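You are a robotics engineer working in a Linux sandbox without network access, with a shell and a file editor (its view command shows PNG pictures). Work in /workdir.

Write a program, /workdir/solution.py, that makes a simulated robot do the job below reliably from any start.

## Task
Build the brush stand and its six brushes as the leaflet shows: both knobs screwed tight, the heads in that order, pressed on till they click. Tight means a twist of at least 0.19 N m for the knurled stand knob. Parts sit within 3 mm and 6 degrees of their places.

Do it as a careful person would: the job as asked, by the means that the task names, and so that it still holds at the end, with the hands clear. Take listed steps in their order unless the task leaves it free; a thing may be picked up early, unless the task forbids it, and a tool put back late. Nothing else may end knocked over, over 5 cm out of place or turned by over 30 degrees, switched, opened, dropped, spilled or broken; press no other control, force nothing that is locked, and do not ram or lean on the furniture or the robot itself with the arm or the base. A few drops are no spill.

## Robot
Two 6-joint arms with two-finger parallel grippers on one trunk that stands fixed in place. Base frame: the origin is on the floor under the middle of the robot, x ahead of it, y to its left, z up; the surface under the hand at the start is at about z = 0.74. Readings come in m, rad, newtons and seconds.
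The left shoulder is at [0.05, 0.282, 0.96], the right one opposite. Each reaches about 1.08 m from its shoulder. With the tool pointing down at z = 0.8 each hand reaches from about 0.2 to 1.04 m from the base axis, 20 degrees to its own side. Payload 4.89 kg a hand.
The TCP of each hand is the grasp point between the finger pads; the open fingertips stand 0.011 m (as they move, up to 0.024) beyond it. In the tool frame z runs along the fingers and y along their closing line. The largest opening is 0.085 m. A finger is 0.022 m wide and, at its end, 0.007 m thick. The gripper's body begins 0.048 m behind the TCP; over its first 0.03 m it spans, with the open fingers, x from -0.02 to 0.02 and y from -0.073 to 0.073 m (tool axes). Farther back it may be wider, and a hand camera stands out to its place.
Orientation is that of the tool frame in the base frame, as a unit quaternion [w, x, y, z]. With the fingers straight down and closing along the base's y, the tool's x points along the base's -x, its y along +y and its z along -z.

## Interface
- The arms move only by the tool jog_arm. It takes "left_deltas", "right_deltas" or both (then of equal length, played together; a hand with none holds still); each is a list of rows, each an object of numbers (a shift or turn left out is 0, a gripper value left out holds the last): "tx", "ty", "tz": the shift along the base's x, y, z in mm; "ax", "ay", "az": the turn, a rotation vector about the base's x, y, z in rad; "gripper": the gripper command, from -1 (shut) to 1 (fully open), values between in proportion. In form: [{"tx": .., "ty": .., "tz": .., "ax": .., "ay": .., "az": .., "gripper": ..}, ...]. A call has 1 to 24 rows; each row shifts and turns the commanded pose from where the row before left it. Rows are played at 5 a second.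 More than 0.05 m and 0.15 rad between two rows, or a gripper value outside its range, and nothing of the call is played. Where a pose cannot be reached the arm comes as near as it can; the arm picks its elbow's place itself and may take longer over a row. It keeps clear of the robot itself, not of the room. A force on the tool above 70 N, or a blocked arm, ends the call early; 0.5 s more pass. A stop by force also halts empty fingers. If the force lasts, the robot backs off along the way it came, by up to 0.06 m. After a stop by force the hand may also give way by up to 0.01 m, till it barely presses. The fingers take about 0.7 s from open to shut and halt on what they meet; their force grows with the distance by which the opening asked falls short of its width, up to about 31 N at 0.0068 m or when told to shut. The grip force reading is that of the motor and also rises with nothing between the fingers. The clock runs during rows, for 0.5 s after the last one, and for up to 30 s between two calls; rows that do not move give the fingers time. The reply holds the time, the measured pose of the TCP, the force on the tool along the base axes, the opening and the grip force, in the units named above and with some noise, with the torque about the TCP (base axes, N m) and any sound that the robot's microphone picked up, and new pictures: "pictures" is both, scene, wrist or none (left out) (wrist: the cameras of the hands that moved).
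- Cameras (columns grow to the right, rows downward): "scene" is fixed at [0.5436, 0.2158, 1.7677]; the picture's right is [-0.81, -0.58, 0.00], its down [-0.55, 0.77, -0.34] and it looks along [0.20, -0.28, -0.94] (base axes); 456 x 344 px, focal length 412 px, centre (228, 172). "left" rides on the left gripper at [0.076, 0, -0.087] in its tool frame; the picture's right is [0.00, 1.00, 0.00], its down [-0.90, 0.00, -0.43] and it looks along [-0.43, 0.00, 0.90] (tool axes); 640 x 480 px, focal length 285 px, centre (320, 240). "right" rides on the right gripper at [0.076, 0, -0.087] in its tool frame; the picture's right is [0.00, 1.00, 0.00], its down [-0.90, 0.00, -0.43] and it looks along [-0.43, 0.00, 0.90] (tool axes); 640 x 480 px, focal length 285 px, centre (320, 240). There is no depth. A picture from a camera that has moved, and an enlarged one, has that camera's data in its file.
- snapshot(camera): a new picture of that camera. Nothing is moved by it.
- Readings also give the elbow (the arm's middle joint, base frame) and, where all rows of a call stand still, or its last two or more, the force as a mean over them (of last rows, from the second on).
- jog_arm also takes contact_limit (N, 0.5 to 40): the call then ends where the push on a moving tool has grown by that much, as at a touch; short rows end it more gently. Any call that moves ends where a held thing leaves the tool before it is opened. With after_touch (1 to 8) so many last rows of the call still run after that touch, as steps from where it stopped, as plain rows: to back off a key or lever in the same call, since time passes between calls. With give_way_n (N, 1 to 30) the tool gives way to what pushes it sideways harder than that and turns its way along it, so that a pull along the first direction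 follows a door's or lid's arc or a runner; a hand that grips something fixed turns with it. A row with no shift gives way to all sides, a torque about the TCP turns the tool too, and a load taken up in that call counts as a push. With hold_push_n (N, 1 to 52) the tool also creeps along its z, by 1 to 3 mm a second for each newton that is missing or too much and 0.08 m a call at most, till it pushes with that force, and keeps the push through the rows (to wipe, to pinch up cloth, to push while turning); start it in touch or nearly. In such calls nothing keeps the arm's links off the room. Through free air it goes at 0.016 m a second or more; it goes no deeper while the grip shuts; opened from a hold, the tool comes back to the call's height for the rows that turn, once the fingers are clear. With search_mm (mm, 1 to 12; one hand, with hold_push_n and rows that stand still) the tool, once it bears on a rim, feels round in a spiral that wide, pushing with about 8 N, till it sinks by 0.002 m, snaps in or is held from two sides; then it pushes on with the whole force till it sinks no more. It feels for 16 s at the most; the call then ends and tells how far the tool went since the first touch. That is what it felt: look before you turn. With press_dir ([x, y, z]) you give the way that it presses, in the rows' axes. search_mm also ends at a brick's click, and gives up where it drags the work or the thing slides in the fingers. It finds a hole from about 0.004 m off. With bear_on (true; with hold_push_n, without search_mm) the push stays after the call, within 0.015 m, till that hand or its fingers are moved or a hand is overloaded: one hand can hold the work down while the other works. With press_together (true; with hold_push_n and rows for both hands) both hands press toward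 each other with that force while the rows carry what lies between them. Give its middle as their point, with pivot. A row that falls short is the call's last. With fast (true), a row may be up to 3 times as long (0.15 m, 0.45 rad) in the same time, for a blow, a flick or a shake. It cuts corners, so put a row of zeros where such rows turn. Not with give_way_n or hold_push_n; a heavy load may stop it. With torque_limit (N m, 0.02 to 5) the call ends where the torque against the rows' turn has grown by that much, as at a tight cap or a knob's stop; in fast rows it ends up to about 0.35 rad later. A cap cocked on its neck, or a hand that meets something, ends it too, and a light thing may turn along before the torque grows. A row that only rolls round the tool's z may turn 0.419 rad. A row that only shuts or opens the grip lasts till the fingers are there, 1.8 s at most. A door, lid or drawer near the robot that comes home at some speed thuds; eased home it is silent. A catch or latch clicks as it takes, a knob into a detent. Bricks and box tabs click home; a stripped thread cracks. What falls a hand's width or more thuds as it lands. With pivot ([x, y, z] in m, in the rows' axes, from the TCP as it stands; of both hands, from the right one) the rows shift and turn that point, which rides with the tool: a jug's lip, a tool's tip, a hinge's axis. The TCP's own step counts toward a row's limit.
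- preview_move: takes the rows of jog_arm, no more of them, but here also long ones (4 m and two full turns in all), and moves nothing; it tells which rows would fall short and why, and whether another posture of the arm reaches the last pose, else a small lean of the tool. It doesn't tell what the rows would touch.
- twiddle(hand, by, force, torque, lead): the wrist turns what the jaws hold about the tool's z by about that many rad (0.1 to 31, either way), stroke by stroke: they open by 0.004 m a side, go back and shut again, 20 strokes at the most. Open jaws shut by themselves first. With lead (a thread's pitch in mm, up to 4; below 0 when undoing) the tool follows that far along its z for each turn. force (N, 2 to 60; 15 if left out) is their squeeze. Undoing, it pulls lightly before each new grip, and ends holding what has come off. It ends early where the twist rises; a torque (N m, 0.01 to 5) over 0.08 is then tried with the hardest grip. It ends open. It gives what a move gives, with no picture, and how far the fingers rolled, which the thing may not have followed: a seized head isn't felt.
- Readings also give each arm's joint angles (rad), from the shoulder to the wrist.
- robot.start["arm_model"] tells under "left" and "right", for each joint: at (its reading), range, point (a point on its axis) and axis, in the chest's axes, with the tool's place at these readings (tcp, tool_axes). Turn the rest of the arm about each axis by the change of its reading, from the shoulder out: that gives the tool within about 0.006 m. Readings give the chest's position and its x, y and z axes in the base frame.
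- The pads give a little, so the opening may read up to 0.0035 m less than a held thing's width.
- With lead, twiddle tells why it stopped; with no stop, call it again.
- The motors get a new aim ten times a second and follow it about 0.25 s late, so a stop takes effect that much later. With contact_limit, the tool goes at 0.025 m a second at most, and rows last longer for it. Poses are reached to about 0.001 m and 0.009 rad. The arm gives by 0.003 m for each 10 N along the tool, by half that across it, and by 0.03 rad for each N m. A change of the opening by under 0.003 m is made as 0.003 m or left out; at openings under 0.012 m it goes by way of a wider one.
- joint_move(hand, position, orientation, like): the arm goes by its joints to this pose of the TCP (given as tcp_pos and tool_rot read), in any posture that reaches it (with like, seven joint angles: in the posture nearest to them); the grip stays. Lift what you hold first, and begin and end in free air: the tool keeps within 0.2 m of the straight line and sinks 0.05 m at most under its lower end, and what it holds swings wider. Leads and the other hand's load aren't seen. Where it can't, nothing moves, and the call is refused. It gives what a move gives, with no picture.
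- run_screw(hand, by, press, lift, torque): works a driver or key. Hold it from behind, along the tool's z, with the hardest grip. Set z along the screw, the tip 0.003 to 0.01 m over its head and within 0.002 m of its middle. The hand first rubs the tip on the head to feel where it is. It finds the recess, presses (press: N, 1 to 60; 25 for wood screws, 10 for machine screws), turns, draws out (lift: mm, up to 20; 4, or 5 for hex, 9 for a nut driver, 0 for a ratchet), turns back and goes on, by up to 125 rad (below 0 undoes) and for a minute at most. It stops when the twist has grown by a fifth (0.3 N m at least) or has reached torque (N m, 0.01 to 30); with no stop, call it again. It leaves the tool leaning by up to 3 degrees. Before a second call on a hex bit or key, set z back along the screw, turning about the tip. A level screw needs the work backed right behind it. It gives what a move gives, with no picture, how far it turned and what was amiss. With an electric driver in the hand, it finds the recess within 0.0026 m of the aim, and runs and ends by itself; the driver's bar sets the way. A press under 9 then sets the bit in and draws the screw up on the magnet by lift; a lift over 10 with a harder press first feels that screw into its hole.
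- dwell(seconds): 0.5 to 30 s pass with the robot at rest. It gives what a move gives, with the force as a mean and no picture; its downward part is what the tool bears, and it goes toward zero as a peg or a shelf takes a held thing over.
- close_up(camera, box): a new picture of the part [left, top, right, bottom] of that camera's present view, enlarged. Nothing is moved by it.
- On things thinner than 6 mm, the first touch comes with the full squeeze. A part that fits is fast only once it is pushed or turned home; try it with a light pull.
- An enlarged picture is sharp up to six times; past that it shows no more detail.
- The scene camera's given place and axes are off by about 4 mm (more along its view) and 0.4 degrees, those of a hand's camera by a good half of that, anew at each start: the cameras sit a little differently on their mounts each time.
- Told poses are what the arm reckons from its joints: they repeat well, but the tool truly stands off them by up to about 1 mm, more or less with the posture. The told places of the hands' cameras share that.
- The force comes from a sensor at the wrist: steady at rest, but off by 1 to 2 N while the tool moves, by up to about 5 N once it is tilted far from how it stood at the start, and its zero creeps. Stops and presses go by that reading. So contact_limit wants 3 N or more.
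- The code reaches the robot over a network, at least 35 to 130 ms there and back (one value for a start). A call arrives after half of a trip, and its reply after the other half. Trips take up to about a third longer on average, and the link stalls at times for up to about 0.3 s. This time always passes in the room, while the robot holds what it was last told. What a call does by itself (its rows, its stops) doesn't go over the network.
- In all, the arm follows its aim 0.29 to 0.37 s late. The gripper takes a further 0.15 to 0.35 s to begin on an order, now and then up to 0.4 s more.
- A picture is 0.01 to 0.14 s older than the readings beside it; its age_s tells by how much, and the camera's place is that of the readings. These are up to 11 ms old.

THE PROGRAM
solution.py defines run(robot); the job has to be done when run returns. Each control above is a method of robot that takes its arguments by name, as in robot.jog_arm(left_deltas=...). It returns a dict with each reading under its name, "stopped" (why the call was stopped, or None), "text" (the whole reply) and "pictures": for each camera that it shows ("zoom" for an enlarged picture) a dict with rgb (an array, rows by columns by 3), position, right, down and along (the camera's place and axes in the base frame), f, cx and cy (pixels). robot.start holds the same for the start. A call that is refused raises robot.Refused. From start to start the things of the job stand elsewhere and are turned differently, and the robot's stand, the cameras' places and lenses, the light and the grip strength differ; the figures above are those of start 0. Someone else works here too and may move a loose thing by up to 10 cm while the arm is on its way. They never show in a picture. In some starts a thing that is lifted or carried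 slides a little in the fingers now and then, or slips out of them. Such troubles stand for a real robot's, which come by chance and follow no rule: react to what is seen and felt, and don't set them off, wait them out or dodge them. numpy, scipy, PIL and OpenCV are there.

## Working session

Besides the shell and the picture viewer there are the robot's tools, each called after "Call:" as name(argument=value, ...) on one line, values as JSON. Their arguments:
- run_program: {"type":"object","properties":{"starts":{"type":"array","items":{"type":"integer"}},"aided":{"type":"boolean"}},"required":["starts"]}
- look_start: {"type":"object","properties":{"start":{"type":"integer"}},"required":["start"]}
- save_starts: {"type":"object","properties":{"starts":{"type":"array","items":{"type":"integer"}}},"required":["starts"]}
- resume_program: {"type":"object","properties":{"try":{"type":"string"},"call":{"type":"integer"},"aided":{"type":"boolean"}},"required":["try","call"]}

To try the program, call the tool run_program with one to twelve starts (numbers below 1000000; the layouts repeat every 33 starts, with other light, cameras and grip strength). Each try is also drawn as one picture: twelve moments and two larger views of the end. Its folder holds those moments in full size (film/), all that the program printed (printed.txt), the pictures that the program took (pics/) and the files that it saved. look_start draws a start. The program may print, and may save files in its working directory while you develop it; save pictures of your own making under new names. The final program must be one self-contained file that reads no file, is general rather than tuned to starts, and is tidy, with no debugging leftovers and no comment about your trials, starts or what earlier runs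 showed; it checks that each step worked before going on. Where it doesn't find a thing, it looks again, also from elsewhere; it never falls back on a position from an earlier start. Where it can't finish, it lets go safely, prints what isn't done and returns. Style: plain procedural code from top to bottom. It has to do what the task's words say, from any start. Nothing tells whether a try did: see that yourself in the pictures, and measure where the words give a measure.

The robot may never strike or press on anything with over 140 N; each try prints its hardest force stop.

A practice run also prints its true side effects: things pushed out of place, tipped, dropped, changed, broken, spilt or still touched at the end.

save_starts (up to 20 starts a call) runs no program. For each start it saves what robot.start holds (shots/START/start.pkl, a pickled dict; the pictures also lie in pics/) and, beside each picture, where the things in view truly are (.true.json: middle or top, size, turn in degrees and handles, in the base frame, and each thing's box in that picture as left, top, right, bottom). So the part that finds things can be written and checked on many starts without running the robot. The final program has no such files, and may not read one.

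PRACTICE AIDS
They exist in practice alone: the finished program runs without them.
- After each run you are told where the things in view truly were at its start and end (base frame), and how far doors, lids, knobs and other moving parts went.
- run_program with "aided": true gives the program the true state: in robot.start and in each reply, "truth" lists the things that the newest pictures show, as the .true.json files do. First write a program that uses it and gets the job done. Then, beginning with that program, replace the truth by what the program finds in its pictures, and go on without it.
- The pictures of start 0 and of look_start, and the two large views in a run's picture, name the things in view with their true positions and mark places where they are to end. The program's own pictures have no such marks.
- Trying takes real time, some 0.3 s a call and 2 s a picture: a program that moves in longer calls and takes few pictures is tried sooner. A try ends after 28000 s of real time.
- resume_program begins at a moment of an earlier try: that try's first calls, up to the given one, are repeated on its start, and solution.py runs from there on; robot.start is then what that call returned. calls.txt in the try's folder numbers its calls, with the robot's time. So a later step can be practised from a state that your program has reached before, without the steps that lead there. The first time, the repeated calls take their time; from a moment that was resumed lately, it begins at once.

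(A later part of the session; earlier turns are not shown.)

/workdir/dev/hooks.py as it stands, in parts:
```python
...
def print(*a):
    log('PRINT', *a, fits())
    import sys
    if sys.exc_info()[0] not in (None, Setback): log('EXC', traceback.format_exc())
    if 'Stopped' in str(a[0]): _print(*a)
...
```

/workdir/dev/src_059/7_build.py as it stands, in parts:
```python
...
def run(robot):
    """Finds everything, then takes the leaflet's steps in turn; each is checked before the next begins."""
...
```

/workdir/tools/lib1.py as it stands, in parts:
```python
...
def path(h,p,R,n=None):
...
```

Call:
run_program(starts=[1136,1137,1138,1139,1140,1141,1143,1144,1146,1147,1151,1154])

```text
start 1136: the program ran to its end; ended at 1733 s after 815 calls; force stops 0; side effects: none; picture: runs/059_start1136/film.png
truly, at the start (base frame, m): brush rail middle [0.921, 0.0, 0.772], turned -90.0 degrees; square stand post middle [0.886, -0.252, 0.794], turned -90.0 degrees; square stand post middle [0.886, -0.308, 0.794], turned -90.0 degrees; brush handle middle [0.766, 0.31, 0.81], turned -90.0 degrees; brush handle middle [0.766, 0.25, 0.81], turned -90.0 degrees; brush handle middle [0.826, 0.31, 0.81], turned -90.0 degrees; brush handle middle [0.826, 0.25, 0.81], turned -90.0 degrees; brush handle middle [0.886, 0.31, 0.81], turned -90.0 degrees; brush handle middle [0.886, 0.25, 0.81], turned -90.0 degrees; knurled stand knob middle [0.816, -0.217, 0.767], turned 103.0 degrees; knurled stand knob middle [0.842, -0.339, 0.767], turned 174.0 degrees; powder brush head middle [0.822, 0.215, 0.772], turned 99.0 degrees; blusher brush head middle [0.625, 0.247, 0.769], turned -96.0 degrees; buffing brush head middle [0.624, 0.132, 0.768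], turned 81.0 degrees; highlighter brush head middle [0.704, -0.194, 0.769], turned -65.0 degrees; blending brush head middle [0.734, 0.169, 0.766], turned 103.0 degrees
truly, at the end (base frame, m): brush rail middle [0.816, 0.0, 0.827], turned -90.0 degrees; square stand post middle [0.816, -0.155, 0.804], turned -93.0 degrees; brush handle middle [0.816, -0.066, 0.82], turned -120.0 degrees; brush handle middle [0.816, -0.11, 0.82], turned -101.0 degrees; brush handle middle [0.816, 0.022, 0.82], turned -88.0 degrees; brush handle middle [0.816, -0.022, 0.82], turned -90.0 degrees; brush handle middle [0.816, 0.11, 0.82], turned -95.0 degrees; brush handle middle [0.816, 0.066, 0.82], turned -92.0 degrees; knurled stand knob middle [0.816, -0.155, 0.84], turned 29.0 degrees; knurled stand knob middle [0.816, 0.155, 0.84], turned 137.0 degrees; powder brush head middle [0.816, 0.11, 0.898], turned 124.0 degrees; blusher brush head middle [0.816, 0.066, 0.895], turned -157.0 degrees; buffing brush head middle [0.816, 0.022, 0.888], turned 166.0 degrees; highlighter brush head middle [0.816, -0.023, 0.897], turned 166.0 degrees; blending brush head middle [0.815, -0.066, 0.89], turned 147.0 degrees; concealer brush head middle [0.816, -0.11, 0.886], turned -9.0 degrees
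Setback: the left hand was stopped: stopped in row 7 (left hand): the held thing left the tool; the commanded pose is now the measured one
Setback: the knob was not where it had been

start 1137: the program ran to its end; ended at 1643 s after 748 calls; force stops 0; side effects: none; picture: runs/059_start1137/film.png
truly, at the start (base frame, m): brush rail middle [0.921, -0.1, 0.772], turned -90.0 degrees; square stand post middle [0.886, -0.352, 0.794], turned -90.0 degrees; square stand post middle [0.886, -0.408, 0.794], turned -90.0 degrees; brush handle middle [0.766, 0.21, 0.81], turned -90.0 degrees; brush handle middle [0.766, 0.15, 0.81], turned -90.0 degrees; brush handle middle [0.826, 0.21, 0.81], turned -90.0 degrees; brush handle middle [0.826, 0.15, 0.81], turned -90.0 degrees; brush handle middle [0.886, 0.21, 0.81], turned -90.0 degrees; brush handle middle [0.886, 0.15, 0.81], turned -90.0 degrees; knurled stand knob middle [0.728, -0.082, 0.767], turned -33.0 degrees; knurled stand knob middle [0.753, -0.419, 0.767], turned -134.0 degrees; powder brush head middle [0.744, -0.199, 0.773], turned 51.0 degrees; blusher brush head middle [0.983, 0.181, 0.752], turned -1.0 degrees; buffing brush head middle [0.676, -0.365, 0.769], turned -47.0 degrees; highlighter brush head middle [0.647, 0.093, 0.769], turned 96.0 degrees; blending brush head middle [0.59, -0.17, 0.748], turned -165.0 degrees
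truly, at the end (base frame, m): brush rail middle [0.816, -0.1, 0.827], turned -90.0 degrees; square stand post middle [0.816, -0.255, 0.804], turned -92.0 degrees; brush handle middle [0.816, -0.166, 0.82], turned -99.0 degrees; brush handle middle [0.816, -0.21, 0.82], turned -92.0 degrees; brush handle middle [0.816, -0.078, 0.82], turned -92.0 degrees; brush handle middle [0.816, -0.122, 0.82], turned -95.0 degrees; brush handle middle [0.816, 0.01, 0.82], turned -87.0 degrees; brush handle middle [0.816, -0.034, 0.82], turned -92.0 degrees; knurled stand knob middle [0.816, -0.255, 0.84], turned -48.0 degrees; knurled stand knob middle [0.816, 0.055, 0.84], turned -149.0 degrees; powder brush head middle [0.816, 0.01, 0.898], turned 89.0 degrees; blusher brush head middle [0.816, -0.034, 0.894], turned 86.0 degrees; buffing brush head middle [0.816, -0.078, 0.889], turned -163.0 degrees; highlighter brush head middle [0.816, -0.122, 0.896], turned -161.0 degrees; blending brush head middle [0.816, -0.166, 0.89], turned -10.0 degrees; concealer brush head middle [0.816, -0.21, 0.886], turned -168.0 degrees
Setback: the powder head does not sit as it should

start 1138: the program ran to its end; ended at 2990 s after 1665 calls; force stops 0; side effects: bs buffing on the floor; picture: runs/059_start1138/film.png
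truly, at the start (base frame, m): brush rail middle [0.921, 0.0, 0.772], turned -90.0 degrees; square stand post middle [0.886, -0.252, 0.794], turned -90.0 degrees; square stand post middle [0.886, -0.308, 0.794], turned -90.0 degrees; brush handle middle [0.766, 0.31, 0.81], turned -90.0 degrees; brush handle middle [0.766, 0.25, 0.81], turned -90.0 degrees; brush handle middle [0.826, 0.31, 0.81], turned -90.0 degrees; brush handle middle [0.826, 0.25, 0.81], turned -90.0 degrees; brush handle middle [0.886, 0.31, 0.81], turned -90.0 degrees; brush handle middle [0.886, 0.25, 0.81], turned -90.0 degrees; knurled stand knob middle [0.754, -0.284, 0.767], turned 178.0 degrees; knurled stand knob middle [0.856, -0.347, 0.767], turned 36.0 degrees; powder brush head middle [0.65, 0.256, 0.772], turned -164.0 degrees; blusher brush head middle [0.74, 0.151, 0.77], turned 35.0 degrees; buffing brush head middle [0.645, -0.149, 0.769], turned 55.0 degrees; highlighter brush head middle [0.624, -0.049, 0.769], turned -150.0 degrees; blending brush head middle [0.731, -0.077, 0.766], turned 18.0 degrees
truly, at the end (base frame, m): brush rail middle [0.816, 0.0, 0.827], turned -90.0 degrees; square stand post middle [0.816, -0.155, 0.804], turned -92.0 degrees; brush handle middle [0.816, -0.067, 0.82], turned -118.0 degrees; brush handle middle [0.816, -0.111, 0.82], turned -104.0 degrees; brush handle middle [0.816, 0.022, 0.82], turned -89.0 degrees; brush handle middle [0.816, -0.022, 0.82], turned -94.0 degrees; knurled stand knob middle [0.816, -0.155, 0.84], turned 161.0 degrees; knurled stand knob middle [0.816, 0.155, 0.84], turned -39.0 degrees; powder brush head middle [0.816, 0.11, 0.898], turned 163.0 degrees; blusher brush head middle [0.816, 0.066, 0.895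], turned -141.0 degrees; buffing brush head middle [0.533, -0.151, 0.011], turned 73.0 degrees; highlighter brush head middle [0.624, -0.049, 0.769], turned -150.0 degrees; blending brush head middle [0.731, -0.077, 0.766], turned 18.0 degrees; concealer brush head middle [0.619, 0.178, 0.764], turned -123.0 degrees
Setback: the left hand was stopped: stopped in row 7 (left hand): the held thing left the tool; the commanded pose is now the measured one
Setback: no buffing head was found
Setback: no buffing head was found
Setback: no buffing head was found
Setback: no buffing head was found
Setback: no buffing head was found
Setback: no buffing head was found
Setback: no buffing head was found
Setback: no buffing head was found
Setback: no buffing head was found
Setback: no buffing head was found
Setback: no buffing head was found
Setback: no buffing head was found
Setback: no buffing head was found
Setback: no buffing head was found
Setback: no buffing head was found
Setback: no buffing head was found
Setback: no buffing head was found
Setback: no buffing head was found
Setback: no buffing head was found
Setback: no buffing head was found
Setback: no buffing head was found
Stopped. Not done: buffing head, highlighter head, blending head, concealer head

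start 1139: the program ran to its end; ended at 1829 s after 901 calls; force stops 0; side effects: none; picture: runs/059_start1139/film.png
truly, at the start (base frame, m): brush rail middle [0.921, 0.05, 0.772], turned -90.0 degrees; square stand post middle [0.886, -0.202, 0.794], turned -90.0 degrees; square stand post middle [0.886, -0.258, 0.794], turned -90.0 degrees; brush handle middle [0.766, 0.36, 0.81], turned -90.0 degrees; brush handle middle [0.766, 0.3, 0.81], turned -90.0 degrees; brush handle middle [0.826, 0.36, 0.81], turned -90.0 degrees; brush handle middle [0.826, 0.3, 0.81], turned -90.0 degrees; brush handle middle [0.886, 0.36, 0.81], turned -90.0 degrees; brush handle middle [0.886, 0.3, 0.81], turned -90.0 degrees; knurled stand knob middle [0.698, -0.16, 0.767], turned -117.0 degrees; knurled stand knob middle [0.746, -0.307, 0.767], turned -71.0 degrees; powder brush head middle [0.636, 0.146, 0.773], turned -3.0 degrees; blusher brush head middle [0.645, 0.32, 0.77], turned -102.0 degrees; buffing brush head middle [0.748, -0.225, 0.77], turned 95.0 degrees; highlighter brush head middle [0.717, 0.397, 0.769], turned -164.0 degrees; blending brush head middle [0.863, -0.167, 0.766], turned -74.0 degrees
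truly, at the end (base frame, m): brush rail middle [0.816, 0.05, 0.827], turned -90.0 degrees; square stand post middle [0.816, 0.205, 0.804], turned -93.0 degrees; square stand post middle [0.816, -0.105, 0.804], turned -92.0 degrees; brush handle middle [0.816, -0.016, 0.82], turned -126.0 degrees; brush handle middle [0.816, -0.06, 0.82], turned -113.0 degrees; brush handle middle [0.816, 0.072, 0.82], turned -95.0 degrees; brush handle middle [0.816, 0.028, 0.82], turned -98.0 degrees; brush handle middle [0.816, 0.16, 0.82], turned -90.0 degrees; knurled stand knob middle [0.816, -0.105, 0.84], turned -135.0 degrees; knurled stand knob middle [0.816, 0.205, 0.84], turned -81.0 degrees; powder brush head middle [0.816, 0.16, 0.898], turned -168.0 degrees; blusher brush head middle [0.816, 0.116, 0.894], turned -176.0 degrees; buffing brush head middle [0.816, 0.072, 0.888], turned 174.0 degrees; highlighter brush head middle [0.816, 0.028, 0.897], turned 164.0 degrees; blending brush head middle [0.815, -0.016, 0.89], turned -145.0 degrees; concealer brush head middle [0.816, -0.06, 0.886], turned -78.0 degrees
Setback: the knob seems to have moved
Setback: the knob was not where it had been
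Setback: the left hand was stopped: stopped in row 8 (left hand): the held thing left the tool; the commanded pose is now the measured one
Setback: the knob was not where it had been
Setback: the left hand was stopped: stopped in row 13 (left hand): the held thing left the tool; the commanded pose is now the measured one
Setback: the handle was not where it had been
Setback: the concealer head was not where it had been
Setback: the left hand was stopped: stopped in row 4 (left hand): the held thing left the tool; the commanded pose is now the measured one
Setback: the concealer head was not where it had been

start 1140: the program ran to its end; ended at 1691 s after 843 calls; force stops 0; side effects: none; picture: runs/059_start1140/film.png
truly, at the start (base frame, m): brush rail middle [0.921, 0.0, 0.772], turned -90.0 degrees; square stand post middle [0.886, -0.252, 0.794], turned -90.0 degrees; square stand post middle [0.886, -0.308, 0.794], turned -90.0 degrees; brush handle middle [0.766, 0.31, 0.81], turned -90.0 degrees; brush handle middle [0.766, 0.25, 0.81], turned -90.0 degrees; brush handle middle [0.826, 0.31, 0.81], turned -90.0 degrees; brush handle middle [0.826, 0.25, 0.81], turned -90.0 degrees; brush handle middle [0.886, 0.31, 0.81], turned -90.0 degrees; brush handle middle [0.886, 0.25, 0.81], turned -90.0 degrees; knurled stand knob middle [0.714, -0.108, 0.767], turned -107.0 degrees; knurled stand knob middle [0.661, -0.302, 0.767], turned 114.0 degrees; powder brush head middle [0.728, -0.189, 0.773], turned -104.0 degrees; blusher brush head middle [0.933, 0.33, 0.77], turned 85.0 degrees; buffing brush head middle [0.924, -0.363, 0.768], turned 153.0 degrees; highlighter brush head middle [0.649, 0.206, 0.769], turned 156.0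 degrees; blending brush head middle [0.64, -0.244, 0.766], turned -90.0 degrees
truly, at the end (base frame, m): brush rail middle [0.816, -0.001, 0.827], turned -90.0 degrees; square stand post middle [0.816, 0.155, 0.804], turned -93.0 degrees; square stand post middle [0.816, -0.155, 0.804], turned -92.0 degrees; brush handle middle [0.816, -0.066, 0.82], turned -109.0 degrees; brush handle middle [0.816, -0.11, 0.82], turned -103.0 degrees; brush handle middle [0.816, -0.022, 0.82], turned -91.0 degrees; brush handle middle [0.816, 0.11, 0.82], turned -95.0 degrees; knurled stand knob middle [0.816, -0.155, 0.84], turned -127.0 degrees; knurled stand knob middle [0.816, 0.155, 0.84], turned 148.0 degrees; powder brush head middle [0.817, 0.11, 0.898], turned -142.0 degrees; blusher brush head middle [0.816, 0.066, 0.894], turned 171.0 degrees; buffing brush head middle [0.816, 0.022, 0.888], turned 170.0 degrees; highlighter brush head middle [0.816, -0.022, 0.896], turned -162.0 degrees; blending brush head middle [0.816, -0.066, 0.89], turned 168.0 degrees; concealer brush head middle [0.816, -0.11, 0.886], turned -146.0 degrees
Setback: the knob seems to have moved
Setback: the knob was not where it had been
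Setback: the left hand was stopped: stopped in row 3 (left hand): the held thing left the tool; the commanded pose is now the measured one
Setback: the left hand was stopped: stopped in row 3 (left hand): the held thing left the tool; the commanded pose is now the measured one
Setback: the concealer head was not where it had been

start 1141: the program ran to its end; ended at 1700 s after 845 calls; force stops 0; side effects: none; picture: runs/059_start1141/film.png
truly, at the start (base frame, m): brush rail middle [0.921, 0.0, 0.772], turned -90.0 degrees; square stand post middle [0.886, -0.252, 0.794], turned -90.0 degrees; square stand post middle [0.886, -0.308, 0.794], turned -90.0 degrees; brush handle middle [0.766, 0.31, 0.81], turned -90.0 degrees; brush handle middle [0.766, 0.25, 0.81], turned -90.0 degrees; brush handle middle [0.826, 0.31, 0.81], turned -90.0 degrees; brush handle middle [0.826, 0.25, 0.81], turned -90.0 degrees; brush handle middle [0.886, 0.31, 0.81], turned -90.0 degrees; brush handle middle [0.886, 0.25, 0.81], turned -90.0 degrees; knurled stand knob middle [0.758, -0.296, 0.767], turned 100.0 degrees; knurled stand knob middle [0.793, -0.352, 0.767], turned -111.0 degrees; powder brush head middle [0.599, -0.138, 0.754], turned -168.0 degrees; blusher brush head middle [0.62, 0.275, 0.769], turned -180.0 degrees; buffing brush head middle [0.692, -0.296, 0.769], turned -9.0 degrees; highlighter brush head middle [0.646, -0.219, 0.769], turned -162.0 degrees; blending brush head middle [0.967, -0.285, 0.748], turned 3.0 degrees
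truly, at the end (base frame, m): brush rail middle [0.816, 0.0, 0.827], turned -90.0 degrees; square stand post middle [0.816, -0.155, 0.804], turned -92.0 degrees; brush handle middle [0.816, -0.066, 0.82], turned -115.0 degrees; brush handle middle [0.816, -0.11, 0.82], turned -109.0 degrees; brush handle middle [0.816, 0.022, 0.82], turned -94.0 degrees; brush handle middle [0.816, -0.022, 0.82], turned -94.0 degrees; brush handle middle [0.816, 0.11, 0.82], turned -87.0 degrees; brush handle middle [0.816, 0.066, 0.82], turned -88.0 degrees; knurled stand knob middle [0.816, -0.155, 0.84], turned 83.0 degrees; knurled stand knob middle [0.816, 0.155, 0.84], turned 66.0 degrees; powder brush head middle [0.816, 0.11, 0.898], turned 75.0 degrees; blusher brush head middle [0.816, 0.066, 0.895], turned -173.0 degrees; buffing brush head middle [0.816, 0.022, 0.889], turned -165.0 degrees; highlighter brush head middle [0.816, -0.022, 0.897], turned -160.0 degrees; blending brush head middle [0.816, -0.066, 0.89], turned 18.0 degrees; concealer brush head middle [0.816, -0.11, 0.886], turned 149.0 degrees
Setback: the knob seems to have moved
Setback: the knob was not where it had been
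Setback: the right hand was stopped: stopped in row 13 (right hand): the held thing left the tool; the commanded pose is now the measured one
Setback: the knob was not where it had been

start 1143: the program ran to its end; ended at 1942 s after 995 calls; force stops 0; side effects: bs powder on the floor; bs highlighter on the floor; picture: runs/059_start1143/film.png
truly, at the start (base frame, m): brush rail middle [0.921, 0.0, 0.772], turned -90.0 degrees; square stand post middle [0.886, -0.252, 0.794], turned -90.0 degrees; square stand post middle [0.886, -0.308, 0.794], turned -90.0 degrees; brush handle middle [0.766, 0.31, 0.81], turned -90.0 degrees; brush handle middle [0.766, 0.25, 0.81], turned -90.0 degrees; brush handle middle [0.826, 0.31, 0.81], turned -90.0 degrees; brush handle middle [0.826, 0.25, 0.81], turned -90.0 degrees; brush handle middle [0.886, 0.31, 0.81], turned -90.0 degrees; brush handle middle [0.886, 0.25, 0.81], turned -90.0 degrees; knurled stand knob middle [0.952, -0.361, 0.767], turned 82.0 degrees; knurled stand knob middle [0.727, -0.069, 0.767], turned 117.0 degrees; powder brush head middle [0.649, -0.028, 0.773], turned 157.0 degrees; blusher brush head middle [0.743, 0.04, 0.77], turned -1.0 degrees; buffing brush head middle [0.68, 0.045, 0.769], turned 95.0 degrees; highlighter brush head middle [0.621, 0.032, 0.768], turned -24.0 degrees; blending brush head middle [0.893, -0.342, 0.766], turned -73.0 degrees
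truly, at the end (base frame, m): brush rail middle [0.816, 0.0, 0.827], turned -90.0 degrees; square stand post middle [0.816, -0.155, 0.804], turned -92.0 degrees; brush handle middle [0.816, -0.066, 0.82], turned -112.0 degrees; brush handle middle [0.816, -0.11, 0.82], turned -106.0 degrees; brush handle middle [0.816, 0.022, 0.82], turned -95.0 degrees; brush handle middle [0.816, -0.022, 0.82], turned -88.0 degrees; brush handle middle [0.816, 0.11, 0.821], turned -89.0 degrees; brush handle middle [0.816, 0.066, 0.82], turned -93.0 degrees; knurled stand knob middle [0.816, 0.155, 0.84], turned 4.0 degrees; knurled stand knob middle [0.816, -0.155, 0.84], turned 99.0 degrees; powder brush head middle [0.188, 0.168, 0.014], turned 43.0 degrees; blusher brush head middle [0.743, 0.04, 0.77], turned -1.0 degrees; buffing brush head middle [0.68, 0.045, 0.769], turned 97.0 degrees; highlighter brush head middle [0.706, 0.452, 0.011], turned -104.0 degrees; blending brush head middle [0.893, -0.342, 0.766], turned -73.0 degrees; concealer brush head middle [0.661, -0.125, 0.765], turned 45.0 degrees
Setback: the left hand was stopped: stopped in row 3 (left hand): the held thing left the tool; the commanded pose is now the measured one
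Setback: no powder head was found
Setback: no powder head was found
Setback: no powder head was found
Setback: no powder head was found
Setback: no powder head was found
Setback: no powder head was found
Setback: no powder head was found
Setback: no powder head was found
Setback: no powder head was found
Setback: no powder head was found
Setback: no powder head was found
Setback: no powder head was found
Setback: no powder head was found
Setback: no powder head was found
Setback: no powder head was found
Setback: no powder head was found
Setback: no powder head was found
Setback: no powder head was found
Setback: no powder head was found
Setback: no powder head was found
Setback: no powder head was found
Stopped. Not done: powder head, blusher head, buffing head, highlighter head, blending head, concealer head

start 1144: the program ran to its end; ended at 1732 s after 839 calls; force stops 0; side effects: none; picture: runs/059_start1144/film.png
truly, at the start (base frame, m): brush rail middle [0.921, -0.1, 0.772], turned -90.0 degrees; square stand post middle [0.886, -0.352, 0.794], turned -90.0 degrees; square stand post middle [0.886, -0.408, 0.794], turned -90.0 degrees; brush handle middle [0.766, 0.21, 0.81], turned -90.0 degrees; brush handle middle [0.766, 0.15, 0.81], turned -90.0 degrees; brush handle middle [0.826, 0.21, 0.81], turned -90.0 degrees; brush handle middle [0.826, 0.15, 0.81], turned -90.0 degrees; brush handle middle [0.886, 0.21, 0.81], turned -90.0 degrees; brush handle middle [0.886, 0.15, 0.81], turned -90.0 degrees; knurled stand knob middle [0.817, -0.322, 0.767], turned -179.0 degrees; knurled stand knob middle [0.631, -0.187, 0.767], turned 178.0 degrees; powder brush head middle [0.631, -0.022, 0.773], turned -77.0 degrees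; blusher brush head middle [0.809, 0.279, 0.761], turned 118.0 degrees; buffing brush head middle [0.664, -0.234, 0.769], turned -42.0 degrees; highlighter brush head middle [0.595, 0.023, 0.751], turned -175.0 degrees; blending brush head middle [0.604, 0.096, 0.748], turned 166.0 degrees
truly, at the end (base frame, m): brush rail middle [0.816, -0.1, 0.827], turned -90.0 degrees; square stand post middle [0.816, 0.055, 0.804], turned -93.0 degrees; square stand post middle [0.816, -0.255, 0.804], turned -93.0 degrees; brush handle middle [0.816, -0.166, 0.82], turned -100.0 degrees; brush handle middle [0.816, -0.21, 0.82], turned -94.0 degrees; brush handle middle [0.816, -0.078, 0.82], turned -88.0 degrees; brush handle middle [0.816, -0.122, 0.82], turned -86.0 degrees; brush handle middle [0.816, 0.01, 0.82], turned 100.0 degrees; brush handle middle [0.816, -0.034, 0.82], turned -91.0 degrees; knurled stand knob middle [0.816, 0.055, 0.84], turned 111.0 degrees; knurled stand knob middle [0.816, -0.255, 0.84], turned 155.0 degrees; powder brush head middle [0.817, 0.01, 0.898], turned 155.0 degrees; blusher brush head middle [0.816, -0.034, 0.894], turned -173.0 degrees; buffing brush head middle [0.816, -0.078, 0.889], turned 176.0 degrees; highlighter brush head middle [0.815, -0.122, 0.897], turned 53.0 degrees; blending brush head middle [0.816, -0.166, 0.89], turned 107.0 degrees
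Setback: the left hand was stopped: stopped in row 13 (left hand): the held thing left the tool; the commanded pose is now the measured one
Setback: the handle was not where it had been

start 1146: the program ran to its end; ended at 1714 s after 823 calls; force stops 0; side effects: none; picture: runs/059_start1146/film.png
truly, at the start (base frame, m): brush rail middle [0.921, 0.05, 0.772], turned -90.0 degrees; square stand post middle [0.886, -0.202, 0.794], turned -90.0 degrees; square stand post middle [0.886, -0.258, 0.794], turned -90.0 degrees; brush handle middle [0.766, 0.36, 0.81], turned -90.0 degrees; brush handle middle [0.766, 0.3, 0.81], turned -90.0 degrees; brush handle middle [0.826, 0.36, 0.81], turned -90.0 degrees; brush handle middle [0.826, 0.3, 0.81], turned -90.0 degrees; brush handle middle [0.886, 0.36, 0.81], turned -90.0 degrees; brush handle middle [0.886, 0.3, 0.81], turned -90.0 degrees; knurled stand knob middle [0.769, -0.156, 0.767], turned 175.0 degrees; knurled stand knob middle [0.869, -0.3, 0.767], turned -180.0 degrees; powder brush head middle [0.687, 0.2, 0.773], turned -41.0 degrees; blusher brush head middle [0.644, 0.076, 0.77], turned -112.0 degrees; buffing brush head middle [0.746, -0.278, 0.77], turned 163.0 degrees; highlighter brush head middle [0.795, -0.203, 0.769], turned 109.0 degrees; blending brush head middle [0.623, -0.01, 0.765], turned 139.0 degrees
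truly, at the end (base frame, m): brush rail middle [0.816, 0.05, 0.827], turned -90.0 degrees; square stand post middle [0.816, -0.105, 0.804], turned -93.0 degrees; brush handle middle [0.816, -0.016, 0.82], turned -129.0 degrees; brush handle middle [0.816, -0.06, 0.82], turned -107.0 degrees; brush handle middle [0.816, 0.072, 0.82], turned -92.0 degrees; brush handle middle [0.816, 0.028, 0.82], turned -92.0 degrees; brush handle middle [0.816, 0.16, 0.82], turned -86.0 degrees; brush handle middle [0.816, 0.116, 0.82], turned -86.0 degrees; knurled stand knob middle [0.816, -0.105, 0.84], turned 155.0 degrees; knurled stand knob middle [0.816, 0.205, 0.84], turned 79.0 degrees; powder brush head middle [0.816, 0.16, 0.898], turned 163.0 degrees; blusher brush head middle [0.816, 0.116, 0.894], turned -177.0 degrees; buffing brush head middle [0.816, 0.072, 0.889], turned 162.0 degrees; highlighter brush head middle [0.816, 0.028, 0.897], turned 163.0 degrees; blending brush head middle [0.816, -0.016, 0.89], turned 171.0 degrees; concealer brush head middle [0.816, -0.06, 0.886], turned 168.0 degrees
Setback: the knob seems to have moved
Setback: the knob was not where it had been

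start 1147: the program ran to its end; ended at 1724 s after 832 calls; force stops 0; side effects: none; picture: runs/059_start1147/film.png
truly, at the start (base frame, m): brush rail middle [0.921, -0.1, 0.772], turned -90.0 degrees; square stand post middle [0.886, -0.352, 0.794], turned -90.0 degrees; square stand post middle [0.886, -0.408, 0.794], turned -90.0 degrees; brush handle middle [0.766, 0.21, 0.81], turned -90.0 degrees; brush handle middle [0.766, 0.15, 0.81], turned -90.0 degrees; brush handle middle [0.826, 0.21, 0.81], turned -90.0 degrees; brush handle middle [0.826, 0.15, 0.81], turned -90.0 degrees; brush handle middle [0.886, 0.21, 0.81], turned -90.0 degrees; brush handle middle [0.886, 0.15, 0.81], turned -90.0 degrees; knurled stand knob middle [0.707, -0.138, 0.767], turned 6.0 degrees; knurled stand knob middle [0.658, -0.282, 0.767], turned 28.0 degrees; powder brush head middle [0.7, -0.43, 0.773], turned -81.0 degrees; blusher brush head middle [0.694, 0.151, 0.77], turned -61.0 degrees; buffing brush head middle [0.633, -0.049, 0.77], turned -67.0 degrees; highlighter brush head middle [0.582, -0.302, 0.751], turned -33.0 degrees; blending brush head middle [0.637, -0.092, 0.766], turned 44.0 degrees
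truly, at the end (base frame, m): brush rail middle [0.815, -0.1, 0.827], turned -90.0 degrees; square stand post middle [0.816, -0.255, 0.804], turned -92.0 degrees; brush handle middle [0.816, -0.166, 0.82], turned -95.0 degrees; brush handle middle [0.816, -0.21, 0.82], turned -92.0 degrees; brush handle middle [0.816, -0.078, 0.82], turned -82.0 degrees; brush handle middle [0.816, -0.122, 0.82], turned -85.0 degrees; brush handle middle [0.816, 0.01, 0.82], turned -84.0 degrees; brush handle middle [0.816, -0.034, 0.82], turned -92.0 degrees; knurled stand knob middle [0.816, -0.255, 0.84], turned -9.0 degrees; knurled stand knob middle [0.816, 0.055, 0.84], turned 12.0 degrees; powder brush head middle [0.817, 0.01, 0.898], turned 180.0 degrees; blusher brush head middle [0.816, -0.034, 0.895], turned 173.0 degrees; buffing brush head middle [0.816, -0.078, 0.889], turned -147.0 degrees; highlighter brush head middle [0.816, -0.122, 0.897], turned 20.0 degrees; blending brush head middle [0.816, -0.166, 0.89], turned 163.0 degrees; concealer brush head middle [0.816, -0.209, 0.886], turned 171.0 degrees

start 1151: the program ran to its end; ended at 1530 s after 720 calls; force stops 0; side effects: none; picture: runs/059_start1151/film.png
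truly, at the start (base frame, m): brush rail middle [0.921, -0.1, 0.772], turned -90.0 degrees; square stand post middle [0.886, -0.352, 0.794], turned -90.0 degrees; square stand post middle [0.886, -0.408, 0.794], turned -90.0 degrees; brush handle middle [0.766, 0.21, 0.81], turned -90.0 degrees; brush handle middle [0.766, 0.15, 0.81], turned -90.0 degrees; brush handle middle [0.826, 0.21, 0.81], turned -90.0 degrees; brush handle middle [0.826, 0.15, 0.81], turned -90.0 degrees; brush handle middle [0.886, 0.21, 0.81], turned -90.0 degrees; brush handle middle [0.886, 0.15, 0.81], turned -90.0 degrees; knurled stand knob middle [0.631, -0.297, 0.767], turned -71.0 degrees; knurled stand knob middle [0.926, -0.489, 0.753], turned -2.0 degrees; powder brush head middle [0.638, 0.014, 0.773], turned 108.0 degrees; blusher brush head middle [0.64, -0.164, 0.77], turned -27.0 degrees; buffing brush head middle [0.798, -0.365, 0.769], turned -24.0 degrees; highlighter brush head middle [0.706, 0.037, 0.769], turned -64.0 degrees; blending brush head middle [0.651, -0.241, 0.766], turned 69.0 degrees
truly, at the end (base frame, m): brush rail middle [0.815, -0.1, 0.827], turned -90.0 degrees; square stand post middle [0.816, 0.055, 0.804], turned -93.0 degrees; square stand post middle [0.816, -0.255, 0.804], turned -92.0 degrees; brush handle middle [0.816, -0.166, 0.82], turned -96.0 degrees; brush handle middle [0.816, -0.21, 0.82], turned -89.0 degrees; brush handle middle [0.816, -0.078, 0.82], turned -89.0 degrees; brush handle middle [0.816, -0.122, 0.82], turned -87.0 degrees; brush handle middle [0.816, 0.01, 0.82], turned -94.0 degrees; brush handle middle [0.816, -0.034, 0.82], turned -91.0 degrees; knurled stand knob middle [0.816, -0.255, 0.84], turned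 -94.0 degrees; knurled stand knob middle [0.816, 0.055, 0.84], turned -41.0 degrees; powder brush head middle [0.817, 0.01, 0.898], turned -164.0 degrees; blusher brush head middle [0.816, -0.034, 0.894], turned 167.0 degrees; buffing brush head middle [0.816, -0.078, 0.888], turned -170.0 degrees; highlighter brush head middle [0.816, -0.122, 0.897], turned -12.0 degrees; blending brush head middle [0.815, -0.166, 0.89], turned 177.0 degrees

start 1154: the program ran to its end; ended at 1719 s after 851 calls; force stops 0; side effects: none; picture: runs/059_start1154/film.png
truly, at the start (base frame, m): brush rail middle [0.921, 0.0, 0.772], turned -90.0 degrees; square stand post middle [0.886, -0.252, 0.794], turned -90.0 degrees; square stand post middle [0.886, -0.308, 0.794], turned -90.0 degrees; brush handle middle [0.766, 0.31, 0.81], turned -90.0 degrees; brush handle middle [0.766, 0.25, 0.81], turned -90.0 degrees; brush handle middle [0.826, 0.31, 0.81], turned -90.0 degrees; brush handle middle [0.826, 0.25, 0.81], turned -90.0 degrees; brush handle middle [0.886, 0.31, 0.81], turned -90.0 degrees; brush handle middle [0.886, 0.25, 0.81], turned -90.0 degrees; knurled stand knob middle [0.868, -0.39, 0.753], turned -9.0 degrees; knurled stand knob middle [0.842, -0.28, 0.767], turned 167.0 degrees; powder brush head middle [0.623, 0.053, 0.771], turned 167.0 degrees; blusher brush head middle [0.849, 0.425, 0.752], turned -107.0 degrees; buffing brush head middle [0.763, -0.42, 0.751], turned 60.0 degrees; highlighter brush head middle [0.734, -0.051, 0.769], turned 100.0 degrees; blending brush head middle [0.712, 0.198, 0.766], turned 41.0 degrees
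truly, at the end (base frame, m): brush rail middle [0.816, 0.0, 0.827], turned -90.0 degrees; square stand post middle [0.816, -0.155, 0.804], turned -93.0 degrees; brush handle middle [0.816, -0.066, 0.82], turned -114.0 degrees; brush handle middle [0.816, -0.11, 0.82], turned -107.0 degrees; brush handle middle [0.816, 0.022, 0.82], turned -94.0 degrees; brush handle middle [0.816, -0.022, 0.82], turned -81.0 degrees; brush handle middle [0.816, 0.11, 0.82], turned -90.0 degrees; brush handle middle [0.816, 0.066, 0.82], turned -89.0 degrees; knurled stand knob middle [0.816, 0.155, 0.84], turned -25.0 degrees; knurled stand knob middle [0.816, -0.155, 0.84], turned 150.0 degrees; powder brush head middle [0.816, 0.11, 0.898], turned -162.0 degrees; blusher brush head middle [0.816, 0.066, 0.895], turned 132.0 degrees; buffing brush head middle [0.816, 0.022, 0.889], turned 126.0 degrees; highlighter brush head middle [0.816, -0.022, 0.897], turned -154.0 degrees; blending brush head middle [0.816, -0.066, 0.89], turned 173.0 degrees; concealer brush head middle [0.816, -0.111, 0.886], turned 177.0 degrees
Setback: the left hand was stopped: stopped in row 3 (left hand): the held thing left the tool; the commanded pose is now the measured one
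```

```bash
cd /workdir; for s in 1138 1143; do n=$(grep -n -i "left the tool" runs/059_start$s/calls.txt | head -1 | cut -d: -f1); echo $s line $n; done; head -3 runs/059_start1143/calls.txt | cut -c1-200; ls runs/059_start1143/ runs/059_start1143/film; grep -n -E "^ *(4[89][0-9]|5[0-3][0-9])\b" runs/059_start1143/calls.txt | cut -c1-110 | head -60
```

```text
1138 line
1143 line
1 0.1 s snapshot
2 0.1 s snapshot
3 2.1 s jog_arm
runs/059_start1143/:
calls.txt
film
film.png
pics
printed.txt
solution.py

runs/059_start1143/film:
00_0s.png
01_39s.png
02_90s.png
03_138s.png
04_195s.png
05_316s.png
06_580s.png
07_990s.png
08_1158s.png
09_1353s.png
10_1674s.png
11_1942s.png
480:480 1098.0 s jog_arm
481:481 1099.3 s jog_arm
482:482 1101.2 s jog_arm
483:483 1101.3 s close_up
484:484 1104.7 s jog_arm
485:485 1104.8 s close_up
486:486 1110.3 s jog_arm
487:487 1110.3 s close_up
488:488 1112.9 s jog_arm
489:489 1113.0 s close_up
490:490 1115.9 s jog_arm
491:491 1116.0 s close_up
492:492 1119.4 s jog_arm
493:493 1119.5 s close_up
494:494 1123.2 s jog_arm
495:495 1123.3 s close_up
496:496 1124.7 s jog_arm
497:497 1127.8 s jog_arm
498:498 1129.1 s jog_arm
499:499 1130.4 s jog_arm
500:500 1135.0 s jog_arm
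501:501 1135.1 s close_up
502:502 1137.4 s jog_arm
503:503 1137.5 s close_up
504:504 1142.1 s jog_arm
505:505 1145.4 s jog_arm
506:506 1145.5 s snapshot
507:507 1145.6 s close_up
508:508 1145.9 s close_up
509:509 1146.3 s close_up
510:510 1146.8 s close_up
511:511 1147.1 s close_up
512:512 1147.4 s close_up
513:513 1147.8 s close_up
514:514 1148.1 s close_up
515:515 1148.4 s close_up
516:516 1152.0 s jog_arm
517:517 1152.0 s snapshot
518:518 1157.6 s jog_arm
519:519 1157.7 s snapshot
520:520 1157.8 s close_up
521:521 1158.0 s close_up
522:522 1158.3 s close_up
523:523 1158.8 s close_up
524:524 1159.1 s close_up
525:525 1164.9 s jog_arm
526:526 1166.6 s jog_arm
527:527 1166.7 s snapshot
528:528 1166.8 s close_up
529:529 1171.0 s jog_arm
530:530 1171.1 s snapshot
531:531 1171.2 s close_up
532:532 1171.5 s close_up
533:533 1171.9 s close_up
534:534 1172.4 s close_up
535:535 1172.8 s close_up
536:536 1175.2 s jog_arm
537:537 1175.3 s snapshot
538:538 1177.4 s jog_arm
539:539 1177.5 s snapshot
```

```bash
cd /workdir; python3 - <<'P'
import glob,os,cv2,numpy as np
def grab(run,calls):
    L=[l.split() for l in open(f'runs/{run}/calls.txt')]
    pc=[int(l[0]) for l in L if l[3] in('snapshot','close_up')]
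    fs=sorted((f for f in glob.glob(f'runs/{run}/pics/*.png') if not os.path.basename(f).startswith('000')),key=lambda f:int(os.path.basename(f).split('_')[0]))
    m=dict(zip(pc[::-1],fs[::-1])); out=[]
    for c in calls:
        im=cv2.resize(cv2.imread(m[c]),(400,300)); cv2.putText(im,f'{run[-4:]} {c}',(5,20),0,0.7,(0,0,255),2); out.append(im)
    return out
ims=grab('059_start1143',[485,495,501,503,506,517])
cv2.imwrite('v/m.png',np.vstack([np.hstack(ims[:3]),np.hstack(ims[3:])]))
L=[l.split() for l in open('runs/059_start1138/calls.txt')]
sn=[i for i,l in enumerate(L) if l[3]=='snapshot' and float(l[1])>900][0]
print(' | '.join(f"{l[0]} {float(l[1])-float(p[1]):.1f} {l[3][:4]}" for p,l in zip(L[sn-22:sn],L[sn-21:sn+1])))
P
```

```text
579 2.9 jog_ | 580 0.1 clos | 581 3.2 jog_ | 582 0.0 clos | 583 3.4 jog_ | 584 0.1 clos | 585 5.7 jog_ | 586 0.1 clos | 587 1.3 jog_ | 588 3.1 jog_ | 589 1.3 jog_ | 590 1.3 jog_ | 591 0.0 clos | 592 2.9 jog_ | 593 5.6 jog_ | 594 2.3 jog_ | 595 0.1 clos | 596 3.1 jog_ | 597 0.0 clos | 598 4.2 jog_ | 599 2.8 jog_ | 600 0.0 snap
```

View /workdir/v/m.png

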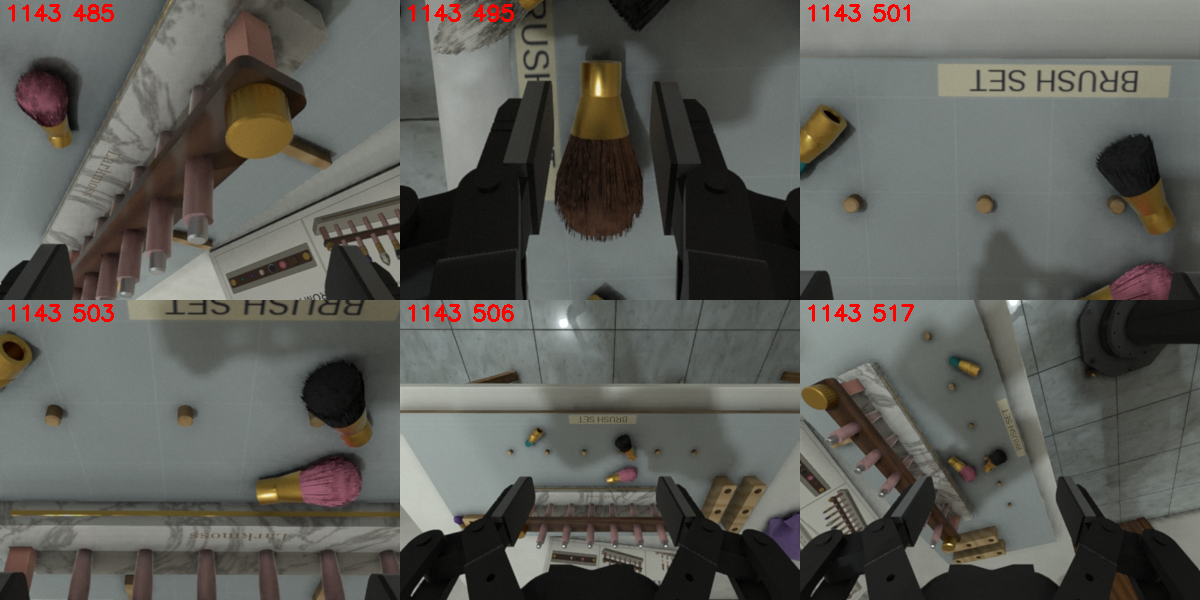

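```bash
cd /workdir; cmp solution.py dev/solution_059.py && echo same
```

```text
same
```

Call:
run_program(starts=[1155,1156,1157,1158])

```text
start 1155: the program ran to its end; ended at 1506 s after 740 calls; force stops 0; side effects: none; picture: runs/060_start1155/film.png
truly, at the start (base frame, m): brush rail middle [0.921, 0.0, 0.772], turned -90.0 degrees; square stand post middle [0.886, -0.252, 0.794], turned -90.0 degrees; square stand post middle [0.886, -0.308, 0.794], turned -90.0 degrees; brush handle middle [0.766, 0.31, 0.81], turned -90.0 degrees; brush handle middle [0.766, 0.25, 0.81], turned -90.0 degrees; brush handle middle [0.826, 0.31, 0.81], turned -90.0 degrees; brush handle middle [0.826, 0.25, 0.81], turned -90.0 degrees; brush handle middle [0.886, 0.31, 0.81], turned -90.0 degrees; brush handle middle [0.886, 0.25, 0.81], turned -90.0 degrees; knurled stand knob middle [0.749, -0.308, 0.767], turned 102.0 degrees; knurled stand knob middle [0.97, -0.335, 0.749], turned 121.0 degrees; powder brush head middle [0.713, 0.287, 0.773], turned -80.0 degrees; blusher brush head middle [0.734, 0.145, 0.77], turned 151.0 degrees; buffing brush head middle [0.642, -0.073, 0.77], turned 103.0 degrees; highlighter brush head middle [0.635, 0.06, 0.769], turned 14.0 degrees; blending brush head middle [0.639, -0.184, 0.766], turned 72.0 degrees
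truly, at the end (base frame, m): brush rail middle [0.816, -0.001, 0.827], turned -90.0 degrees; square stand post middle [0.816, -0.155, 0.804], turned -92.0 degrees; brush handle middle [0.816, -0.066, 0.82], turned -117.0 degrees; brush handle middle [0.816, -0.11, 0.82], turned -110.0 degrees; brush handle middle [0.816, 0.022, 0.82], turned -88.0 degrees; brush handle middle [0.816, -0.022, 0.82], turned -95.0 degrees; brush handle middle [0.816, 0.11, 0.82], turned -94.0 degrees; brush handle middle [0.816, 0.066, 0.82], turned -93.0 degrees; knurled stand knob middle [0.816, -0.155, 0.84], turned 86.0 degrees; knurled stand knob middle [0.816, 0.155, 0.84], turned 106.0 degrees; powder brush head middle [0.816, 0.11, 0.898], turned 162.0 degrees; blusher brush head middle [0.816, 0.066, 0.894], turned -177.0 degrees; buffing brush head middle [0.816, 0.022, 0.888], turned 162.0 degrees; highlighter brush head middle [0.816, -0.022, 0.897], turned 160.0 degrees; blending brush head middle [0.816, -0.066, 0.89], turned 168.0 degrees; concealer brush head middle [0.816, -0.11, 0.886], turned 170.0 degrees

start 1156: the program ran to its end; ended at 1825 s after 885 calls; force stops 0; side effects: none; picture: runs/060_start1156/film.png
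truly, at the start (base frame, m): brush rail middle [0.921, 0.05, 0.772], turned -90.0 degrees; square stand post middle [0.886, -0.202, 0.794], turned -90.0 degrees; square stand post middle [0.886, -0.258, 0.794], turned -90.0 degrees; brush handle middle [0.766, 0.36, 0.81], turned -90.0 degrees; brush handle middle [0.766, 0.3, 0.81], turned -90.0 degrees; brush handle middle [0.826, 0.36, 0.81], turned -90.0 degrees; brush handle middle [0.826, 0.3, 0.81], turned -90.0 degrees; brush handle middle [0.886, 0.36, 0.81], turned -90.0 degrees; brush handle middle [0.886, 0.3, 0.81], turned -90.0 degrees; knurled stand knob middle [0.825, -0.293, 0.767], turned 134.0 degrees; knurled stand knob middle [0.605, -0.129, 0.753], turned -88.0 degrees; powder brush head middle [0.602, -0.016, 0.766], turned 153.0 degrees; blusher brush head middle [0.833, 0.437, 0.752], turned 109.0 degrees; buffing brush head middle [0.64, -0.196, 0.769], turned 64.0 degrees; highlighter brush head middle [0.688, 0.359, 0.769], turned 165.0 degrees; blending brush head middle [0.728, -0.264, 0.766], turned 37.0 degrees
truly, at the end (base frame, m): brush rail middle [0.816, 0.05, 0.827], turned -90.0 degrees; square stand post middle [0.816, -0.105, 0.804], turned -92.0 degrees; brush handle middle [0.816, -0.016, 0.82], turned -121.0 degrees; brush handle middle [0.816, -0.06, 0.82], turned -107.0 degrees; brush handle middle [0.816, 0.072, 0.82], turned -88.0 degrees; brush handle middle [0.816, 0.028, 0.82], turned -88.0 degrees; brush handle middle [0.816, 0.16, 0.82], turned -89.0 degrees; brush handle middle [0.816, 0.116, 0.82], turned -97.0 degrees; knurled stand knob middle [0.816, 0.205, 0.84], turned 75.0 degrees; knurled stand knob middle [0.816, -0.105, 0.84], turned -31.0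 degrees; powder brush head middle [0.816, 0.16, 0.898], turned 167.0 degrees; blusher brush head middle [0.816, 0.116, 0.894], turned 97.0 degrees; buffing brush head middle [0.816, 0.072, 0.889], turned 165.0 degrees; highlighter brush head middle [0.816, 0.028, 0.897], turned 165.0 degrees; blending brush head middle [0.816, -0.017, 0.89], turned 149.0 degrees; concealer brush head middle [0.815, -0.06, 0.886], turned -178.0 degrees

start 1157: the program ran to its end; ended at 2352 s after 865 calls; force stops 0; side effects: none; picture: runs/060_start1157/film.png
truly, at the start (base frame, m): brush rail middle [0.921, 0.1, 0.772], turned -90.0 degrees; square stand post middle [0.886, -0.152, 0.794], turned -90.0 degrees; square stand post middle [0.886, -0.208, 0.794], turned -90.0 degrees; brush handle middle [0.766, 0.41, 0.81], turned -90.0 degrees; brush handle middle [0.766, 0.35, 0.81], turned -90.0 degrees; brush handle middle [0.826, 0.41, 0.81], turned -90.0 degrees; brush handle middle [0.826, 0.35, 0.81], turned -90.0 degrees; brush handle middle [0.886, 0.41, 0.81], turned -90.0 degrees; brush handle middle [0.886, 0.35, 0.81], turned -90.0 degrees; knurled stand knob middle [0.764, -0.166, 0.767], turned -46.0 degrees; knurled stand knob middle [0.738, 0.057, 0.767], turned 150.0 degrees; powder brush head middle [0.688, -0.227, 0.773], turned -99.0 degrees; blusher brush head middle [0.983, 0.442, 0.752], turned -1.0 degrees; buffing brush head middle [0.788, -0.314, 0.752], turned 146.0 degrees; highlighter brush head middle [0.752, 0.124, 0.769], turned -35.0 degrees; blending brush head middle [0.689, -0.112, 0.766], turned 35.0 degrees
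truly, at the end (base frame, m): brush rail middle [0.816, 0.1, 0.827], turned -90.0 degrees; square stand post middle [0.816, -0.055, 0.804], turned -92.0 degrees; brush handle middle [0.816, 0.034, 0.82], turned -128.0 degrees; brush handle middle [0.816, -0.01, 0.82], turned -124.0 degrees; brush handle middle [0.816, 0.122, 0.82], turned -91.0 degrees; brush handle middle [0.816, 0.078, 0.82], turned -95.0 degrees; brush handle middle [0.816, 0.21, 0.82], turned -91.0 degrees; brush handle middle [0.816, 0.166, 0.82], turned -93.0 degrees; knurled stand knob middle [0.816, -0.055, 0.84], turned -61.0 degrees; knurled stand knob middle [0.816, 0.255, 0.84], turned 122.0 degrees; powder brush head middle [0.817, 0.21, 0.898], turned -164.0 degrees; blusher brush head middle [0.816, 0.166, 0.895], turned 105.0 degrees; buffing brush head middle [0.816, 0.122, 0.888], turned -143.0 degrees; highlighter brush head middle [0.816, 0.078, 0.897], turned -164.0 degrees; blending brush head middle [0.799, -0.052, 0.786], turned 159.0 degrees; concealer brush head middle [0.645, 0.143, 0.765], turned 48.0 degrees
Setback: the left hand was stopped: stopped in row 7 (left hand): the held thing left the tool; the commanded pose is now the measured one
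Setback: the highlighter head was not where it had been
Setback: the right hand was stopped: stopped in row 3 (right hand): the held thing left the tool; the commanded pose is now the measured one
Setback: the highlighter head was not where it had been
Setback: the right hand was stopped: stopped in row 17 (right hand): the held thing left the tool; the commanded pose is now the measured one
Setback: the left hand was stopped: stopped in row 3 (left hand): the held thing left the tool; the commanded pose is now the measured one
Setback: the blending head was not where it had been
Setback: the blending head cannot be got at
Setback: the blending head cannot be got at
Setback: the blending head cannot be got at
Setback: the blending head cannot be got at
Setback: the blending head cannot be got at
Setback: the blending head cannot be got at
Setback: the blending head cannot be got at
Setback: the blending head cannot be got at
Setback: the blending head cannot be got at
Setback: the blending head cannot be got at
Setback: the blending head cannot be got at
Setback: the blending head cannot be got at
Setback: the blending head cannot be got at
Setback: the blending head cannot be got at
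Setback: the blending head cannot be got at
Setback: the blending head cannot be got at
Setback: the blending head cannot be got at
Setback: the blending head cannot be got at
Setback: the blending head cannot be got at
Stopped. Not done: blending head, concealer head

start 1158: the program ran to its end; ended at 1682 s after 743 calls; force stops 0; side effects: none; picture: runs/060_start1158/film.png
truly, at the start (base frame, m): brush rail middle [0.921, 0.0, 0.772], turned -90.0 degrees; square stand post middle [0.886, -0.252, 0.794], turned -90.0 degrees; square stand post middle [0.886, -0.308, 0.794], turned -90.0 degrees; brush handle middle [0.766, 0.31, 0.81], turned -90.0 degrees; brush handle middle [0.766, 0.25, 0.81], turned -90.0 degrees; brush handle middle [0.826, 0.31, 0.81], turned -90.0 degrees; brush handle middle [0.826, 0.25, 0.81], turned -90.0 degrees; brush handle middle [0.886, 0.31, 0.81], turned -90.0 degrees; brush handle middle [0.886, 0.25, 0.81], turned -90.0 degrees; knurled stand knob middle [0.706, -0.327, 0.767], turned -176.0 degrees; knurled stand knob middle [0.868, -0.205, 0.767], turned 21.0 degrees; powder brush head middle [0.692, -0.002, 0.772], turned -109.0 degrees; blusher brush head middle [0.726, 0.189, 0.77], turned 155.0 degrees; buffing brush head middle [0.775, -0.223, 0.769], turned -25.0 degrees; highlighter brush head middle [0.663, 0.283, 0.769], turned -9.0 degrees; blending brush head middle [0.93, -0.342, 0.766], turned -30.0 degrees
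truly, at the end (base frame, m): brush rail middle [0.816, 0.0, 0.827], turned -90.0 degrees; square stand post middle [0.816, -0.155, 0.804], turned -92.0 degrees; brush handle middle [0.816, -0.066, 0.82], turned -120.0 degrees; brush handle middle [0.816, -0.11, 0.82], turned -109.0 degrees; brush handle middle [0.816, 0.022, 0.82], turned -94.0 degrees; brush handle middle [0.816, -0.022, 0.82], turned -96.0 degrees; brush handle middle [0.816, 0.11, 0.82], turned -93.0 degrees; brush handle middle [0.816, 0.066, 0.82], turned -90.0 degrees; knurled stand knob middle [0.816, -0.155, 0.84], turned 169.0 degrees; knurled stand knob middle [0.816, 0.155, 0.84], turned -145.0 degrees; powder brush head middle [0.816, 0.11, 0.898], turned 163.0 degrees; blusher brush head middle [0.816, 0.066, 0.895], turned 175.0 degrees; buffing brush head middle [0.816, 0.022, 0.888], turned -164.0 degrees; highlighter brush head middle [0.815, -0.022, 0.897], turned 163.0 degrees; blending brush head middle [0.816, -0.066, 0.89], turned -167.0 degrees; concealer brush head middle [0.816, -0.11, 0.886], turned -155.0 degrees
```

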